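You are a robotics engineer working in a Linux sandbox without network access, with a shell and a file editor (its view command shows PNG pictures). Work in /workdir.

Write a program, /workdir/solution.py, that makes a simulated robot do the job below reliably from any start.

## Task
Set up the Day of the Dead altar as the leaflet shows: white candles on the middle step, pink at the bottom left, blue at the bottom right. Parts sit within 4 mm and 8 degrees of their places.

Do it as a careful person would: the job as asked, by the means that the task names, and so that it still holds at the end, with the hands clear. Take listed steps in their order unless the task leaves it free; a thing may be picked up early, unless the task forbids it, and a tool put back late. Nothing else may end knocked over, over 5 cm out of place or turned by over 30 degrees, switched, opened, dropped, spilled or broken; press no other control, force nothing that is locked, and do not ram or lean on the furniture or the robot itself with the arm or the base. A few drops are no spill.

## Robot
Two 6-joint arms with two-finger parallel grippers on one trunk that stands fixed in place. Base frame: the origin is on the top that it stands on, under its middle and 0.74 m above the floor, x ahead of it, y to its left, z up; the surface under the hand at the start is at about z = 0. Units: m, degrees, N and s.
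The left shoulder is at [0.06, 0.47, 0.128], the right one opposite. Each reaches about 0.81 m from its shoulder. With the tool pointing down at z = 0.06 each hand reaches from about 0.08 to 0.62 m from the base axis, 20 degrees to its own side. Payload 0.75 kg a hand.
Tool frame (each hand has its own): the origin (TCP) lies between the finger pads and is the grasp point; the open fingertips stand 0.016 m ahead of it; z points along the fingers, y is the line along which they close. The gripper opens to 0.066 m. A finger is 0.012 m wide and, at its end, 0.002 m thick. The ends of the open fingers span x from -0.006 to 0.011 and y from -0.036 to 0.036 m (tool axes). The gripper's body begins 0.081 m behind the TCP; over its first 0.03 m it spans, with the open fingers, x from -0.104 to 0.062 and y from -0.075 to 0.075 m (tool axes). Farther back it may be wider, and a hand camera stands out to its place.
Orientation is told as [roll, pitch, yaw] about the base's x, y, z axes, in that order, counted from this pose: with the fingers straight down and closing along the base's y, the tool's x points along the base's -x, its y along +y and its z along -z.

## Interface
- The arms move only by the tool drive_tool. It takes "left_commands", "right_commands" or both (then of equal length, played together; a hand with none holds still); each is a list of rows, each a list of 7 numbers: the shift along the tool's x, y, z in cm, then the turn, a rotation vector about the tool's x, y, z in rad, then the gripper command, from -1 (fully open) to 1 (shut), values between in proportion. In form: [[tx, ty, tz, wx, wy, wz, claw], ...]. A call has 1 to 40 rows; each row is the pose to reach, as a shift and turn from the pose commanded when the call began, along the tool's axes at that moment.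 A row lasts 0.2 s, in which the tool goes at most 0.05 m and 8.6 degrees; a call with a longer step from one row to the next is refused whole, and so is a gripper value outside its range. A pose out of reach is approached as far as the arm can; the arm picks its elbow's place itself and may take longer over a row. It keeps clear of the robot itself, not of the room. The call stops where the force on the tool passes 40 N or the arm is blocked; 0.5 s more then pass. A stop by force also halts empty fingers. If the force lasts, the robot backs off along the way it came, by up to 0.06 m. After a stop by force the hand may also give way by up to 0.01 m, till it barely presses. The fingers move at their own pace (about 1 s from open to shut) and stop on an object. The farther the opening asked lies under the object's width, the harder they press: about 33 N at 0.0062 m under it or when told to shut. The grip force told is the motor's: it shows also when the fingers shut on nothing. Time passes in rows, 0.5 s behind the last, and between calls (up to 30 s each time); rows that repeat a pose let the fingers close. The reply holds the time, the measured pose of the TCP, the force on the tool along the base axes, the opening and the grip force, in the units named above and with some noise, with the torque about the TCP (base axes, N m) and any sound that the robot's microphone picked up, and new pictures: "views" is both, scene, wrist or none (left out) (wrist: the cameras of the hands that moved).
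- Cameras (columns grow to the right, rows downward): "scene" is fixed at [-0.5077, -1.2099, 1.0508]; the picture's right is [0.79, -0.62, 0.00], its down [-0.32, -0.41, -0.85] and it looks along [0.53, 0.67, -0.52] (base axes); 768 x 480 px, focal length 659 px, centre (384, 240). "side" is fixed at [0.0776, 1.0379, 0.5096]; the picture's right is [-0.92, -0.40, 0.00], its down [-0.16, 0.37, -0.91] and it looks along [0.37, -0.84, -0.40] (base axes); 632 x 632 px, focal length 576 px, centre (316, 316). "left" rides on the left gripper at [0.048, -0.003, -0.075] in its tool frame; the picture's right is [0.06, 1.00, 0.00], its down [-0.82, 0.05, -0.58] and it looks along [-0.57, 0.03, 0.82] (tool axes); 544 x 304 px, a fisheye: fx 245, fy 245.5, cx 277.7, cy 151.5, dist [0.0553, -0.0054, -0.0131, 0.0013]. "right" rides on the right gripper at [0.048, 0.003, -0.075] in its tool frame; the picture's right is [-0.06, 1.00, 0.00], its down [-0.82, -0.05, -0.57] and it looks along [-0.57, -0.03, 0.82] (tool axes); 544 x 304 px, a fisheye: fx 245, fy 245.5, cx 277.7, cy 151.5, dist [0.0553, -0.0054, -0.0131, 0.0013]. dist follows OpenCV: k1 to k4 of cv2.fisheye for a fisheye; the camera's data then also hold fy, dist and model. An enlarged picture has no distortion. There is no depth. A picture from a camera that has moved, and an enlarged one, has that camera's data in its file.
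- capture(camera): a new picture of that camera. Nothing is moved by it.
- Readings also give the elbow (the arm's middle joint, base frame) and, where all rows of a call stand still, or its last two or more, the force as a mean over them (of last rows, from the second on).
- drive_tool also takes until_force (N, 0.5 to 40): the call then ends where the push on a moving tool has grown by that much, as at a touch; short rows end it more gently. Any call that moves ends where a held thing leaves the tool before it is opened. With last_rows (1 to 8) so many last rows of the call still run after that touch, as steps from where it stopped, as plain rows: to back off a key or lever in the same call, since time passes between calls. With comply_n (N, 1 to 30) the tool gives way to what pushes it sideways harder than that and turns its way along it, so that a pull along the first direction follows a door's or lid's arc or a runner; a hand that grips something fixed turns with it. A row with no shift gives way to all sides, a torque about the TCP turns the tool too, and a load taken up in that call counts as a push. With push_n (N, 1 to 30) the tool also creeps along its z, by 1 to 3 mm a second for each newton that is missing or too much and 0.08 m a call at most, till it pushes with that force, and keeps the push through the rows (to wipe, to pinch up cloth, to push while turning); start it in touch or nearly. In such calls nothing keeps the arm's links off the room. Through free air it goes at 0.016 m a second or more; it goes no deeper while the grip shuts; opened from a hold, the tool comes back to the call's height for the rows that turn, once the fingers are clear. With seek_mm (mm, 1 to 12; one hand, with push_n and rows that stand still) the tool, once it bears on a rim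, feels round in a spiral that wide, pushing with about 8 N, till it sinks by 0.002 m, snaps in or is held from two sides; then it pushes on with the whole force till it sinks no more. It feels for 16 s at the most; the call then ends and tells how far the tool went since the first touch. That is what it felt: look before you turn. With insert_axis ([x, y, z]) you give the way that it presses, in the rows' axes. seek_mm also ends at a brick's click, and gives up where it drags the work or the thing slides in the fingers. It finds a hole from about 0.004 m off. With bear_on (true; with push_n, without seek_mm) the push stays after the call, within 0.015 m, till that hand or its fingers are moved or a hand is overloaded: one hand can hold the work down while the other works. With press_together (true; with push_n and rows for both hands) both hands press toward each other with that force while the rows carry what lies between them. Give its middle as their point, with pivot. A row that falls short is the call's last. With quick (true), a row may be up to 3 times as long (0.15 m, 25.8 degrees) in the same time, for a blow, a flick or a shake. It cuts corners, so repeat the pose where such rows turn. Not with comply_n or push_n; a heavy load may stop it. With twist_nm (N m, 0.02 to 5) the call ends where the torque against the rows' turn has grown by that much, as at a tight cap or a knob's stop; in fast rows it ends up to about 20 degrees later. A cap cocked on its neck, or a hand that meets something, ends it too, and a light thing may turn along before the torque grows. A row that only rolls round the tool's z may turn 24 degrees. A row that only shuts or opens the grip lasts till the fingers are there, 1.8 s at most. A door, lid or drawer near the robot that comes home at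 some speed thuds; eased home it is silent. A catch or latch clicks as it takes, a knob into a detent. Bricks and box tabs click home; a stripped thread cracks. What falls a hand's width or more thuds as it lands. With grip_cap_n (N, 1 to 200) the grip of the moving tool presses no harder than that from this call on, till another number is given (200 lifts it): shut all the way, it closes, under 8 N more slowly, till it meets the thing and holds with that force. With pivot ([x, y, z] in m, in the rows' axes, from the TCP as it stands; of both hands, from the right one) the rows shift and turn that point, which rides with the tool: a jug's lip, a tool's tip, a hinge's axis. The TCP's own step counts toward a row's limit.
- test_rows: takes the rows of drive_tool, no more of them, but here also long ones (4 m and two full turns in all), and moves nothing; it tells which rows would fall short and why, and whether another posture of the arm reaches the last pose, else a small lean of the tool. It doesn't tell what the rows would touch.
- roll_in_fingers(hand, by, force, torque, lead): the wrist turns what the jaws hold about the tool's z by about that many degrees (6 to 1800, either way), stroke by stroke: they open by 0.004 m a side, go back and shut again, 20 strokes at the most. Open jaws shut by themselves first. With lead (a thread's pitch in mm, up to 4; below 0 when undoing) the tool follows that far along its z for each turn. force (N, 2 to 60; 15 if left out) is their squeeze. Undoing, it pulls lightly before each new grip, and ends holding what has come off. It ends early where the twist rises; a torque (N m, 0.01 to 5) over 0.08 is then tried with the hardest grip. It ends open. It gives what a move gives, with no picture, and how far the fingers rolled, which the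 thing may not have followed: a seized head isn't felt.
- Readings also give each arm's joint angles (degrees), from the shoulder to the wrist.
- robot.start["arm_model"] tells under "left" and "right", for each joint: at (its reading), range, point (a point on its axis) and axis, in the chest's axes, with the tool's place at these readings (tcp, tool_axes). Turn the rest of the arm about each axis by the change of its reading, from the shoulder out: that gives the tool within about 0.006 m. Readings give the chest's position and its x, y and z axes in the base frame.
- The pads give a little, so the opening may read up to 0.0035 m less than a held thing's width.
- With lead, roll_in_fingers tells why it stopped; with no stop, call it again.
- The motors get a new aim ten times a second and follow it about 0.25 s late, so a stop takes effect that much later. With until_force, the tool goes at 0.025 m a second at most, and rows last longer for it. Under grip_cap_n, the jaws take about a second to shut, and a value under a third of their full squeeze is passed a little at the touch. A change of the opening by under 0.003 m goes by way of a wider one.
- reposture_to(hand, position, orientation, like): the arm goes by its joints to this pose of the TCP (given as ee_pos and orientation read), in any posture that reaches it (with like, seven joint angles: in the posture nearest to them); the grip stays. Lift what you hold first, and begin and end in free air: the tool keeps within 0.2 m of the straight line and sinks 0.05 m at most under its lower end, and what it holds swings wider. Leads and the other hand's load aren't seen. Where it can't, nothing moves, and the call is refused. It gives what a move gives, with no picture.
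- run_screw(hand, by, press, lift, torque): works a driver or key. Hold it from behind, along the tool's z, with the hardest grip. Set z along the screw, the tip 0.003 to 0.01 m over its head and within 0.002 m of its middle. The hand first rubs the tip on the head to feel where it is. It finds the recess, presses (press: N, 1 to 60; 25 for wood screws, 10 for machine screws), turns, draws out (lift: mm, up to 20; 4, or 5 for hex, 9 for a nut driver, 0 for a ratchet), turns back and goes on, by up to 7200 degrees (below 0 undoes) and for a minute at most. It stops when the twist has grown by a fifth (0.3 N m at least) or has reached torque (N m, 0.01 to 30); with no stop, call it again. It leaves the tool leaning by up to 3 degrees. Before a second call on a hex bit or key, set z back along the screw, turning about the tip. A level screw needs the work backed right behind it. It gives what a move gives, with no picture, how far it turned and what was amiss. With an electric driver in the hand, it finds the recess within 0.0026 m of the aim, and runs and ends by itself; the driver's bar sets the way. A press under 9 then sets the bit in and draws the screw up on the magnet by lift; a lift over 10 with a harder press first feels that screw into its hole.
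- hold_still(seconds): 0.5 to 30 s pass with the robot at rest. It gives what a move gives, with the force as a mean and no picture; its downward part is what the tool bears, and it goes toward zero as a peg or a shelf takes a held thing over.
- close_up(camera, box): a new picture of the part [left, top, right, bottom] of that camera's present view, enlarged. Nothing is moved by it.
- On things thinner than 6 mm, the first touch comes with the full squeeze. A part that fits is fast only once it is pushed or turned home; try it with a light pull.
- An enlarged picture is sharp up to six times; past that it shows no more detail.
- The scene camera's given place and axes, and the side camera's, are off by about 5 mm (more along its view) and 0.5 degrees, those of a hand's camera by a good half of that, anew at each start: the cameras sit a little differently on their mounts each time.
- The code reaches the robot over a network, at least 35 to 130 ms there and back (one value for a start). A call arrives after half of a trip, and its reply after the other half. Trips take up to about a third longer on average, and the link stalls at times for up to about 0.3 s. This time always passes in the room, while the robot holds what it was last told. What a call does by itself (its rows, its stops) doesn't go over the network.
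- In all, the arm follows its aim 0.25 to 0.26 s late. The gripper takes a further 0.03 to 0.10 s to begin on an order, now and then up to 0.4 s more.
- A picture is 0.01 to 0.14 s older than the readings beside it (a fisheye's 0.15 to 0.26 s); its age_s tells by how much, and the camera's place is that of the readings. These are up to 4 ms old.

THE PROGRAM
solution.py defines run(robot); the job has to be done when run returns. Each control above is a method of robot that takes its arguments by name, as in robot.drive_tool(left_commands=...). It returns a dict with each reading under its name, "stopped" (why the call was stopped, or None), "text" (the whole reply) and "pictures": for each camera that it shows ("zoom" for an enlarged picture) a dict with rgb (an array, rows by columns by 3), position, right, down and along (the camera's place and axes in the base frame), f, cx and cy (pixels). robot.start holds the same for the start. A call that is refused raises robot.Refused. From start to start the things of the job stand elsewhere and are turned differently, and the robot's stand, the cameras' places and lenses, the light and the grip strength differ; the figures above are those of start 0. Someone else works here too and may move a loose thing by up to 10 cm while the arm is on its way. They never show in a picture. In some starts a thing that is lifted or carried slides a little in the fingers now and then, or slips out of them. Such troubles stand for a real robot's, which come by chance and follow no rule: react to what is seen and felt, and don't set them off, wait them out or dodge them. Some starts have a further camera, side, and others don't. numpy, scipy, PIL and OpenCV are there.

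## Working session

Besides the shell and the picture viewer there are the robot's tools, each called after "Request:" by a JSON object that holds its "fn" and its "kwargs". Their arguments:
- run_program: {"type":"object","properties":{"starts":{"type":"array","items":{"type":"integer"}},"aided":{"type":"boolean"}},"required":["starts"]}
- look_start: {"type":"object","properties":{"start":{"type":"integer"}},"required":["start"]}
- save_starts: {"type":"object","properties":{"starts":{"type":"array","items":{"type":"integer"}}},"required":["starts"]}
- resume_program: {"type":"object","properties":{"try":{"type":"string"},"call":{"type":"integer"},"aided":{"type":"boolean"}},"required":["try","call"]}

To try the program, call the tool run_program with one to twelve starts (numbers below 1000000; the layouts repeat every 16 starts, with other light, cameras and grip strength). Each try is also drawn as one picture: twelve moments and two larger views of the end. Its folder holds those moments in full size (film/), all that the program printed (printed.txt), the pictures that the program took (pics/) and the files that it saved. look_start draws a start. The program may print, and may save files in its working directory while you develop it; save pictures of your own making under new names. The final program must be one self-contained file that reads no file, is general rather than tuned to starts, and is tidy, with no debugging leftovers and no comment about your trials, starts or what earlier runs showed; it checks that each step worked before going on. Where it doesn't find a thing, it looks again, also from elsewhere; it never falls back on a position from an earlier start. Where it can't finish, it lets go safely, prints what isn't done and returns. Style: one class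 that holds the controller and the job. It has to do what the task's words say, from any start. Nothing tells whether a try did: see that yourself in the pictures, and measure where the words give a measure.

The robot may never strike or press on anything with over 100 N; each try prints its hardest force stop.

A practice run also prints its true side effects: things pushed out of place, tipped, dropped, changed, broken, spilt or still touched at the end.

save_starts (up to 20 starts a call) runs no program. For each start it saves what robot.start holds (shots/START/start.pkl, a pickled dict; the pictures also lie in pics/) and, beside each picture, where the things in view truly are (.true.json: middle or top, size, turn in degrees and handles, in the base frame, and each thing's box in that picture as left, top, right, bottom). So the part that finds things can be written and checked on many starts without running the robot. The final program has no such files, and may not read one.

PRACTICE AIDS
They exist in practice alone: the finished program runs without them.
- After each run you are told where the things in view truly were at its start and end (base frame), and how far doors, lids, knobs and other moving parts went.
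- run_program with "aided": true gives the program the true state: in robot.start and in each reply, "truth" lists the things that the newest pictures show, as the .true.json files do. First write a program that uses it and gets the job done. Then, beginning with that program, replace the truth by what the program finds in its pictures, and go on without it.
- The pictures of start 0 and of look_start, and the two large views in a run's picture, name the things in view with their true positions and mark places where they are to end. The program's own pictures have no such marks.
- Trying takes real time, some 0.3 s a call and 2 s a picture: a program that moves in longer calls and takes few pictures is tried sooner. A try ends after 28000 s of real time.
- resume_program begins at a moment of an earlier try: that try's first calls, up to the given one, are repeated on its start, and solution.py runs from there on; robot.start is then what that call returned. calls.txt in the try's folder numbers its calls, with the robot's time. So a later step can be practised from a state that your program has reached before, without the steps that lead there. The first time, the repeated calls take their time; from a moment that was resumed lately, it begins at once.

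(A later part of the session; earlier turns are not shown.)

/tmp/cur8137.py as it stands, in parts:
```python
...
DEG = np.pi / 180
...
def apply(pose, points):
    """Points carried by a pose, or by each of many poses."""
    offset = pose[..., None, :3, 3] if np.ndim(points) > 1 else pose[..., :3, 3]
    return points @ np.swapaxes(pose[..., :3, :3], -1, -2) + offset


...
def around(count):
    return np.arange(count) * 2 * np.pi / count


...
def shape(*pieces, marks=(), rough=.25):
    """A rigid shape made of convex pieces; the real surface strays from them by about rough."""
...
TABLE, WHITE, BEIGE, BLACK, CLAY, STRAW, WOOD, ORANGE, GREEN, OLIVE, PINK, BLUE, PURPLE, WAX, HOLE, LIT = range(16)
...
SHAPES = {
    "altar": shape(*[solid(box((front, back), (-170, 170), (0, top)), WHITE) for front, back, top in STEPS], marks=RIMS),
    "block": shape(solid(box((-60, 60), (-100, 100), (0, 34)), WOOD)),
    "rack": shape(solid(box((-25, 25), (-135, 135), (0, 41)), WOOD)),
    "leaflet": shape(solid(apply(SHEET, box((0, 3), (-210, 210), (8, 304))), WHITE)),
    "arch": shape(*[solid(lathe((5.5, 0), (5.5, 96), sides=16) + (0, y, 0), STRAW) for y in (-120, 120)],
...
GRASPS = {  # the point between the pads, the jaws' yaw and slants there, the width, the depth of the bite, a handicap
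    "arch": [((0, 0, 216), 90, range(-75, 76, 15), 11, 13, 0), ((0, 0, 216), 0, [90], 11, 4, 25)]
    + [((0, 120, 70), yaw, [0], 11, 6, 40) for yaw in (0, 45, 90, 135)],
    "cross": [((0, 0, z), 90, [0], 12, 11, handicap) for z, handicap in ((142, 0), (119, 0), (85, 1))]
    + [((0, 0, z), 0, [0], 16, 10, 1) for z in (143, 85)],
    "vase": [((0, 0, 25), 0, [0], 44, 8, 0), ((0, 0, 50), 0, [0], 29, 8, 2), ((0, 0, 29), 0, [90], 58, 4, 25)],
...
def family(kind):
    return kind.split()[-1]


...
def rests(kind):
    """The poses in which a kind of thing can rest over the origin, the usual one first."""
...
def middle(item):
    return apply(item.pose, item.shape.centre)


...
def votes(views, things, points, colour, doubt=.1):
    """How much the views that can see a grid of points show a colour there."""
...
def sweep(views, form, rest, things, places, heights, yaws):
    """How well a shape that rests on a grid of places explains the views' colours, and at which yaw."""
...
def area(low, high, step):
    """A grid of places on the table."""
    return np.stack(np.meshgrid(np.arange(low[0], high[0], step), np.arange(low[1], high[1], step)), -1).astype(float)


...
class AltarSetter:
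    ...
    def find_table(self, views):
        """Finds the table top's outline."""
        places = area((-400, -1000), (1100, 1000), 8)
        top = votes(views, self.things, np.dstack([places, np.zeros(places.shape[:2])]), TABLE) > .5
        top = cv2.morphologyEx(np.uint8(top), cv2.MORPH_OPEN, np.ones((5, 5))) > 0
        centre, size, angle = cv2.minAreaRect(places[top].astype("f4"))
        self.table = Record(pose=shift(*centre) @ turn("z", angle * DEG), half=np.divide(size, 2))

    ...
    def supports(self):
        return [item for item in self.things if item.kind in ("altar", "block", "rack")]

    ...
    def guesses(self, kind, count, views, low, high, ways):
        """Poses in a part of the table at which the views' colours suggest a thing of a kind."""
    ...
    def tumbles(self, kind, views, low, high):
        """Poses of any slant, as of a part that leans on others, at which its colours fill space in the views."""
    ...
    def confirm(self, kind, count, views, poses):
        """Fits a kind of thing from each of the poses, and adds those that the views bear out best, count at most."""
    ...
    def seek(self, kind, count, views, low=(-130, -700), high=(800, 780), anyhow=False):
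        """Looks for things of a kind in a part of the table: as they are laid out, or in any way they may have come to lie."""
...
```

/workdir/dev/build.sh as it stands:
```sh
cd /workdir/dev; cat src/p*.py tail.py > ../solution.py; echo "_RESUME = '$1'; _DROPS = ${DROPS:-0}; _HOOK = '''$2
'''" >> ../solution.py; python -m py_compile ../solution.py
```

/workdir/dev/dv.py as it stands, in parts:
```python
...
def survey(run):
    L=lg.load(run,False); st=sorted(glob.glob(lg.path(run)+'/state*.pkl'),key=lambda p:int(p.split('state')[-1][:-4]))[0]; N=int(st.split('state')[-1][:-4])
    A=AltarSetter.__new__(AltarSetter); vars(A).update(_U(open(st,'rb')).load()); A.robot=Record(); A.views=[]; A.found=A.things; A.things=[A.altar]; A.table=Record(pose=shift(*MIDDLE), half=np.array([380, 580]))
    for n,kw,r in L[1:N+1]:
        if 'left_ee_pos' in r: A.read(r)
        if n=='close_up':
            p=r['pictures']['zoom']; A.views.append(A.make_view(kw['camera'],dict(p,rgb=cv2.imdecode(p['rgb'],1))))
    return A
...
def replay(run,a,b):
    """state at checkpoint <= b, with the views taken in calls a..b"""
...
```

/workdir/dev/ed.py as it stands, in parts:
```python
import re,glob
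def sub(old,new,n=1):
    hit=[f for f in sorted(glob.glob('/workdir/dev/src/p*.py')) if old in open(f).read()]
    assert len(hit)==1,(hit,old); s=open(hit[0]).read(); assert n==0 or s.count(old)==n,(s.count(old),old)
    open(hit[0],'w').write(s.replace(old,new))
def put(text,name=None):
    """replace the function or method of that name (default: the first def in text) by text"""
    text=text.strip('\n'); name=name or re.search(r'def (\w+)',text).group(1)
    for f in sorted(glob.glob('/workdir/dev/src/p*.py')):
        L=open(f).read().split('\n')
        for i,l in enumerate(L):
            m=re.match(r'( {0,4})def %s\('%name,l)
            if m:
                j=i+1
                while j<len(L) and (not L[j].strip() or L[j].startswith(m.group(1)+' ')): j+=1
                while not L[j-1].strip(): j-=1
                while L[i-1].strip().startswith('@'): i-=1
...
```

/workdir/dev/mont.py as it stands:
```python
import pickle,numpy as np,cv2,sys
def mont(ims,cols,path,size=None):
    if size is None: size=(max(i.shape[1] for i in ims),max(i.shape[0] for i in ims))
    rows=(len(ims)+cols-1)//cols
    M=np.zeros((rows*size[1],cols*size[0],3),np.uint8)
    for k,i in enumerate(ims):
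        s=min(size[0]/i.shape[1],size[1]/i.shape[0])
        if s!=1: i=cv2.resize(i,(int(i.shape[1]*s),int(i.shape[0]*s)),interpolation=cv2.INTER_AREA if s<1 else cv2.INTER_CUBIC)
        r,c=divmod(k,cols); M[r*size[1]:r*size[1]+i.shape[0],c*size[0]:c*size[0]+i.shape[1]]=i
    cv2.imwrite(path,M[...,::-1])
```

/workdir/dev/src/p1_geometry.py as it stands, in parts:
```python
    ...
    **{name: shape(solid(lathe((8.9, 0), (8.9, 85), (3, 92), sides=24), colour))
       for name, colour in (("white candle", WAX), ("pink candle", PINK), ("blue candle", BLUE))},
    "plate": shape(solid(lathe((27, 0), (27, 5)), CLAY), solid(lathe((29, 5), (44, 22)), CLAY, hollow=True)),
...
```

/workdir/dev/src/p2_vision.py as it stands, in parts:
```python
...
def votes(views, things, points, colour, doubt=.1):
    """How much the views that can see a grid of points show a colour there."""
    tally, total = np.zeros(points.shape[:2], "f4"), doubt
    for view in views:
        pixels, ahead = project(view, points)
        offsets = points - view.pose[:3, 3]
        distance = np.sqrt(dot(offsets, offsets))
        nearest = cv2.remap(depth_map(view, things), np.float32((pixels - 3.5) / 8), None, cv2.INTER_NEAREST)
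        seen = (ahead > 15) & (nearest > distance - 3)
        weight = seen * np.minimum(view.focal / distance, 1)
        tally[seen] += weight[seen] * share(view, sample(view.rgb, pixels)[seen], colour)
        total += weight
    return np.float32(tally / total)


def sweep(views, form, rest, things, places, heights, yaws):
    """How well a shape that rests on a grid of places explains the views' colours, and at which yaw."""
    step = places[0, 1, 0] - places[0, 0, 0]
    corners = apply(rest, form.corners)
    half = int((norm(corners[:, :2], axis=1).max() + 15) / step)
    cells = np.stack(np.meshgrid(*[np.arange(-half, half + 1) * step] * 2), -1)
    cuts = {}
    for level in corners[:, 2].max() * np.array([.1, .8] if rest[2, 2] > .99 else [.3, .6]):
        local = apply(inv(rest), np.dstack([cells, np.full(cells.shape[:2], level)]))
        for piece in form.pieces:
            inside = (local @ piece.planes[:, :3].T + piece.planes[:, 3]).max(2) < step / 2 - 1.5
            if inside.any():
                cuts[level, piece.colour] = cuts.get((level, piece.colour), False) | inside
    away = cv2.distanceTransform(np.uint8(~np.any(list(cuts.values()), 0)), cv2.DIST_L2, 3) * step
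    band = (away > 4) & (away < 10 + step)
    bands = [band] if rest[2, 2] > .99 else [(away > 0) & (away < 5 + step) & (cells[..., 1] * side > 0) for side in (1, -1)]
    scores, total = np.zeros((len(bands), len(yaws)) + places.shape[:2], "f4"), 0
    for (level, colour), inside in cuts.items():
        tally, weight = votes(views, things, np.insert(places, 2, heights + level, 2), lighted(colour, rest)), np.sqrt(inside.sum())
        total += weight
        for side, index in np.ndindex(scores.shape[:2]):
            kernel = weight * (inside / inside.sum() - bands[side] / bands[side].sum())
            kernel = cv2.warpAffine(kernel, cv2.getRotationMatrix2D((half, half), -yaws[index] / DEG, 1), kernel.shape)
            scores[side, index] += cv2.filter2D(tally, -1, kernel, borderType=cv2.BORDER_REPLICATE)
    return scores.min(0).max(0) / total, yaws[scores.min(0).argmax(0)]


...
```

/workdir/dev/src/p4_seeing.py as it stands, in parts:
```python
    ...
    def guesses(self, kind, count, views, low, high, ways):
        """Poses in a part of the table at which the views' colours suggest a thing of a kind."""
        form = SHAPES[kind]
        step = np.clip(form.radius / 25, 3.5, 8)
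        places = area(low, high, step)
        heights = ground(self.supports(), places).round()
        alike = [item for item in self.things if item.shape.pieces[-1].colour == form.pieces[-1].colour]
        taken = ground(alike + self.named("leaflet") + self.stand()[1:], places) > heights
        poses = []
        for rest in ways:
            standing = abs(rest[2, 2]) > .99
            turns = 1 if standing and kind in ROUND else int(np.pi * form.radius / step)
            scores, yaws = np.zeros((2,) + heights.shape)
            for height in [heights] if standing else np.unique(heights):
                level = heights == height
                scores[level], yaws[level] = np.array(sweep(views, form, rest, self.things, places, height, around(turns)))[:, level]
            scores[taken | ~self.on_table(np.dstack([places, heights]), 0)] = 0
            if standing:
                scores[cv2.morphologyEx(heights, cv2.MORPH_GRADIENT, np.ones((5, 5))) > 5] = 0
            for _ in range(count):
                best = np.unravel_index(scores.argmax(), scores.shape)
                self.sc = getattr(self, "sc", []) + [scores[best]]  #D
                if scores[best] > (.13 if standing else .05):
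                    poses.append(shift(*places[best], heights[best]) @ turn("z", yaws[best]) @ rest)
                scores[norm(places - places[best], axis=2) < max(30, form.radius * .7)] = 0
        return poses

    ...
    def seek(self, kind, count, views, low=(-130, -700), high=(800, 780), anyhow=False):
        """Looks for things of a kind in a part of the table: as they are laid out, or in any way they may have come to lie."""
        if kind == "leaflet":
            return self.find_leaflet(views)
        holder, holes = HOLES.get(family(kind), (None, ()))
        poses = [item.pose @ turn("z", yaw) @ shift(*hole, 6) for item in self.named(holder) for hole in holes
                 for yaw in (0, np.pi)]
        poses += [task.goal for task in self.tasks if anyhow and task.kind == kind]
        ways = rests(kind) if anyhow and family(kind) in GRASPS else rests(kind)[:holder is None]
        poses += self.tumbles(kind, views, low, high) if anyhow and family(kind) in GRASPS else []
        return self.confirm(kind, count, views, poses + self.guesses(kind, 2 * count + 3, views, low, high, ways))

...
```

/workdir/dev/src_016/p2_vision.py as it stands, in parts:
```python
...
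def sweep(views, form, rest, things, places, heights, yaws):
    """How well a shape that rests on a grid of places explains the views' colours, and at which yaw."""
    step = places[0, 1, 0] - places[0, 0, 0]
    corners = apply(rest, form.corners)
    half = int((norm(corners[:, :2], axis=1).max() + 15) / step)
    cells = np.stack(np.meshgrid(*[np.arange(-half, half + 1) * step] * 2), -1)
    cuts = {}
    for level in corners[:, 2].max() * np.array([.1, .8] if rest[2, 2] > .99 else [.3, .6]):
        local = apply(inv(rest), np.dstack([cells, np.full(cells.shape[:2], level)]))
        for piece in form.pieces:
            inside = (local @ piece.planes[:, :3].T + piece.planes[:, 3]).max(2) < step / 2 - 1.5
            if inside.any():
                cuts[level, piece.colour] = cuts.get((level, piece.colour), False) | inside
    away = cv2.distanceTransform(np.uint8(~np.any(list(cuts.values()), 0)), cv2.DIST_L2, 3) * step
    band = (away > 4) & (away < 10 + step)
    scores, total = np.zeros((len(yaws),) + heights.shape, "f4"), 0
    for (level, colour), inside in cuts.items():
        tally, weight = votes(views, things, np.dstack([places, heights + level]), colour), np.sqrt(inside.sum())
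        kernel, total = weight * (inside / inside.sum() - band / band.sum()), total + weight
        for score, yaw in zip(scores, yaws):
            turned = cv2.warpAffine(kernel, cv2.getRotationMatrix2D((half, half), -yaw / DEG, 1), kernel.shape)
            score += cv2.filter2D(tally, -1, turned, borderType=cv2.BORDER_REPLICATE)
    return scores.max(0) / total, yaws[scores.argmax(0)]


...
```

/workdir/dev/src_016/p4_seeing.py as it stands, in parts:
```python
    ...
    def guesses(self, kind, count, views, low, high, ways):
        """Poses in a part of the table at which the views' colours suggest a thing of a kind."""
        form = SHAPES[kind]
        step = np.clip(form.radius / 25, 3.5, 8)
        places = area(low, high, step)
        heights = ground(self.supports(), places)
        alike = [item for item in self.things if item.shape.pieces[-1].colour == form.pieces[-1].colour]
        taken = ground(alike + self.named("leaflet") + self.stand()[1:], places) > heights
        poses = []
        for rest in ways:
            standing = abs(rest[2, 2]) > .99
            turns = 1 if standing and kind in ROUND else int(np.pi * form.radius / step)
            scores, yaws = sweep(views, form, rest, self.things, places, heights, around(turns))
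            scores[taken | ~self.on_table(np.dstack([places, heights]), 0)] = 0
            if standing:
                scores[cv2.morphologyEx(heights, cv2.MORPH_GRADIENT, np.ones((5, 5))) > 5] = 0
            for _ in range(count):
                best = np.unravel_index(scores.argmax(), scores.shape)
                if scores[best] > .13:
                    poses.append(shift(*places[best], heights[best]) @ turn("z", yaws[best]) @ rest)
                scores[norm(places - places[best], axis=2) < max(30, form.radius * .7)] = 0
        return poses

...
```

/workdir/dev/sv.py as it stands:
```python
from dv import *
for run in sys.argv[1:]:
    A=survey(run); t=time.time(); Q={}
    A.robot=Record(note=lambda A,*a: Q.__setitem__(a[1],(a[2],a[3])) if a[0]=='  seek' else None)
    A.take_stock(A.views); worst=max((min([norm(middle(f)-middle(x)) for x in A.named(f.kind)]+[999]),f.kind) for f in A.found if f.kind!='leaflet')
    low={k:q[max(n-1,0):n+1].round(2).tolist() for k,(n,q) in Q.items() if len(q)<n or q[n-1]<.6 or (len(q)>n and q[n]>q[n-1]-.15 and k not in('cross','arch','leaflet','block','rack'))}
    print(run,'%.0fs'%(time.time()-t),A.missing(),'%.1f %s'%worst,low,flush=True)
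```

```bash
cd /workdir/dev; kill -- -8122; cat > /tmp/e.py <<'EOF'
from ed import *
sub('''    bands = [band] if rest[2, 2] > .99 else [(away > 0) & (away < 5 + step) & (cells[..., 1] * side > 0) for side in (1, -1)]
    scores, total = np.zeros((len(bands), len(yaws)) + places.shape[:2], "f4"), 0
''','''    scores, total = np.zeros((len(yaws),) + places.shape[:2], "f4"), 0
''')
sub('''        total += weight
        for side, index in np.ndindex(scores.shape[:2]):
            kernel = weight * (inside / inside.sum() - bands[side] / bands[side].sum())
            kernel = cv2.warpAffine(kernel, cv2.getRotationMatrix2D((half, half), -yaws[index] / DEG, 1), kernel.shape)
            scores[side, index] += cv2.filter2D(tally, -1, kernel, borderType=cv2.BORDER_REPLICATE)
    return scores.min(0).max(0) / total, yaws[scores.min(0).argmax(0)]
''','''        kernel, total = weight * (inside / inside.sum() - band / band.sum()), total + weight
        for score, yaw in zip(scores, yaws):
            turned = cv2.warpAffine(kernel, cv2.getRotationMatrix2D((half, half), -yaw / DEG, 1), kernel.shape)
            score += cv2.filter2D(tally, -1, turned, borderType=cv2.BORDER_REPLICATE)
    return scores.max(0) / total, yaws[scores.argmax(0)]
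''')
sub('''                self.sc = getattr(self, "sc", []) + [scores[best]]  #D
                if scores[best] > (.13 if standing else .05):
''','''                if scores[best] > .13:
''')
sub('''                level = heights == height
                scores[level], yaws[level] = np.array(sweep(views, form, rest, self.things, places, height, around(turns)))[:, level]
''','''                level = heights == height
                window = ndimage.find_objects(ndimage.maximum_filter(np.uint8(level), 2 * int(form.radius / step) + 9))[0]
                scores[level], yaws[level] = [values[level[window]] for values in
                                              sweep(views, form, rest, self.things, places[window], height, around(turns))]
''')
EOF
python - < /tmp/e.py; cat > /tmp/t.py <<'EOF'
from dv import *
for run,a,b,kind,c in [('018_53',353,363,'white candle',(289,-39)),('018_53',409,450,'white candle',(289,-39)),('018_51',477,487,'white candle',(405,-243))]:
    A,V=replay(run,a,b); c=np.array(c); A.things=[t for t in A.things if not (t.kind==kind and (abs(t.pose[2,2])<.9))]
    t=time.time(); P=A.guesses(kind,14,V,c-260,c+260,rests(kind)[1:]); print([apply(p,SHAPES[kind].centre).astype(int)[:2].tolist() for p in P])
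    F=A.seek(kind,1,V,c-260,c+260,True); print(run,len(V),'%.1fs'%(time.time()-t))
    for f in sorted(A.tried,key=lambda f:-f.quality)[:6]: print('  ->',middle(f).round(),f.pose[:3,2],round(f.quality,2))
EOF
(python sv.py 017_36 016_36 016_42 > /tmp/o1 2>&1 & python - < /tmp/t.py; wait); cat /tmp/o1
```

```text
[[291, -36], [288, 218], [435, 166], [193, 5], [228, -33], [193, 124], [435, 131], [193, 68], [435, 96], [435, 201], [288, 184], [193, 159], [379, -8], [407, -26]]
018_53 3 4.8s
  -> [291. -34.  72.] [0.47 0.88 0.  ] 0.75
  -> [304. -10.  72.] [-0.47 -0.88 -0.  ] 0.59
[[291, -33], [414, -40], [382, 117], [193, -5], [190, 124], [288, 187], [379, 152], [190, 89], [414, 93], [228, -40], [190, 159], [190, 54], [449, -40], [379, -40]]
018_53 17 9.3s
  -> [292. -34.  71.] [0.47 0.88 0.  ] 0.8
[[414, -244], [201, -30], [446, -254], [400, -37], [229, -48], [232, 15], [383, -233], [313, -37], [281, -27], [383, -9], [250, -13], [449, 11], [306, -2], [439, -30]]
018_51 3 4.9s
  -> [ 410. -244.   44.] [ 0.98 -0.21 -0.01] 0.89
017_36 25s {} 74.8 marigold {'marigold': [0.41, 0.4]}
016_36 27s {} 77.4 marigold {'marigold': [0.45, 0.37]}
016_42 24s {} 18.1 marigold {'arch': [0.58, 0.57], 'marigold': [0.42, 0.36]}
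```

```bash
cd /workdir/dev; cat > /tmp/t.py <<'EOF'
from dv import *
ims=[]
for run in('016_36','016_42'):
    A=survey(run); A.things=[t for t in A.found if t.kind not in('marigold','tamal','candlestick')]; A.altar=A.things[0]; A.find_table(A.views)
    print('true',[(middle(t).round(),t.pose[:3,2]) for t in A.found if t.kind=='marigold'],[(t.kind,t.pose[:2,3].round()) for t in A.supports()])
    P=A.guesses('marigold',7,A.views,(-130,-700),(800,780),rests('marigold')[:1])
    for p in P: print(apply(p,SHAPES['marigold'].centre).round(),p[:3,2])
    A.confirm('marigold',2,A.views,P); print(np.array(A.info))
    for t in A.found:
        if t.kind=='marigold':
            c=middle(t); G=area(c[:2]-90,c[:2]+90,.5); ims.append(np.uint8(255*np.dstack([votes(A.views,A.things[:-2],np.insert(G,2,z,2),k) for z,k in((24,ORANGE),(12,GREEN),(12,CLAY))]).clip(0,1)))
mont(ims,4,'/tmp/a.png')
EOF
python - < /tmp/t.py
```

```text
true [(array([ 486., -399.,   14.]), array([ 0.79, -0.59,  0.16])), (array([446., -96.,  33.]), array([ 0.38, -0.73,  0.57]))] [('altar', array([231., 118.])), ('rack', array([519., 439.])), ('block', array([ 455., -208.]))]
[ 486. -399.   14.] [ 0.78 -0.6   0.17]
[ 490. -154.   48.] [-0.7   0.7   0.17]
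[ 426. -112.   48.] [ 0.91 -0.38  0.17]
[ 451. -164.   48.] [0.25 0.95 0.17]
[ 549. -448.   14.] [-0.78  0.6   0.17]
[ 500. -116.   48.] [-0.95 -0.25  0.17]
[ 556. -410.   14.] [-0.91 -0.38  0.17]
[0.87 0.44 0.37 0.35 0.33 0.32 0.21]
true [(array([ 658., -482.,   14.]), array([-0.84, -0.5 ,  0.2 ])), (array([ 433., -259.,   33.]), array([-0.56, -0.61,  0.56]))] [('altar', array([231., -28.])), ('rack', array([531., 340.])), ('block', array([ 416., -368.]))]
[ 661. -480.   14.] [-0.78 -0.6   0.17]
[ 381. -308.   48.] [0.78 0.6  0.17]
[ 448. -270.   48.] [-0.91 -0.38  0.17]
[ 591. -522.   14.] [0.85 0.49 0.17]
[ 374. -270.   48.] [ 0.91 -0.38  0.17]
[ 416. -326.   48.] [-0.13  0.98  0.17]
[ 626. -542.   14.] [0.   0.98 0.17]
[0.85 0.42 0.36 0.33 0.26 0.26 0.2 ]
```

```bash
cd /workdir/dev; cat > /tmp/e.py <<'EOF'
from ed import *
sub('''        ways = rests(kind) if anyhow and family(kind) in GRASPS else rests(kind)[:holder is None]
        poses += self.tumbles(kind, views, low, high) if anyhow and family(kind) in GRASPS else []
''','''        ways = rests(kind)[:holder is None]
        if kind == "marigold" or anyhow and family(kind) in GRASPS:
            poses, ways = poses + self.tumbles(kind, views, low, high), rests(kind)
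''')
EOF
python - < /tmp/e.py; (python sv.py 017_36 016_36 016_42 016_47 018_58 018_59 017_40 > /tmp/o1 2>&1 & python sv.py 018_48 018_49 018_50 018_51 018_53 018_55 016_46 > /tmp/o2 2>&1; wait); cat /tmp/o1 /tmp/o2
```

```text
017_36 41s {} 1.3 marigold {'marigold': [0.83, 0.83]}
016_36 41s {} 1.6 marigold {'marigold': [0.87, 0.86]}
016_42 39s {} 0.9 marigold {'arch': [0.58, 0.57], 'marigold': [0.85, 0.85]}
016_47 41s {} 0.6 white candle {'arch': [0.58, 0.57], 'marigold': [0.84, 0.84]}
018_58 41s {} 0.3 candlestick {'arch': [0.56, 0.56], 'marigold': [0.87, 0.8]}
018_59 43s {} 0.4 tamal {'arch': [0.59, 0.59], 'marigold': [0.87, 0.87]}
017_40 39s {} 0.9 marigold {'marigold': [0.84, 0.83]}
018_48 41s {} 1.9 marigold {'arch': [0.59, 0.59], 'marigold': [0.85, 0.85]}
018_49 42s {} 0.4 candlestick {'marigold': [0.86, 0.85]}
018_50 41s {} 0.6 candlestick {'marigold': [0.91, 0.88]}
018_51 43s {} 0.9 candlestick {'marigold': [0.82, 0.82]}
018_53 41s {} 0.8 blue candle {'marigold': [0.9, 0.9]}
018_55 42s {} 0.7 marigold {'arch': [0.57, 0.55], 'marigold': [0.89, 0.89]}
016_46 40s {} 0.7 marigold {'marigold': [0.9, 0.9]}
```

```bash
cd /workdir/dev; sh build.sh; cp -r src src_023; tail -n 2 ../solution.py; df -h /workdir | tail -1
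```

```text
_RESUME = ''; _DROPS = 0; _HOOK = '''
'''
/dev/vda        252G  6.2G   76G   8% /
```

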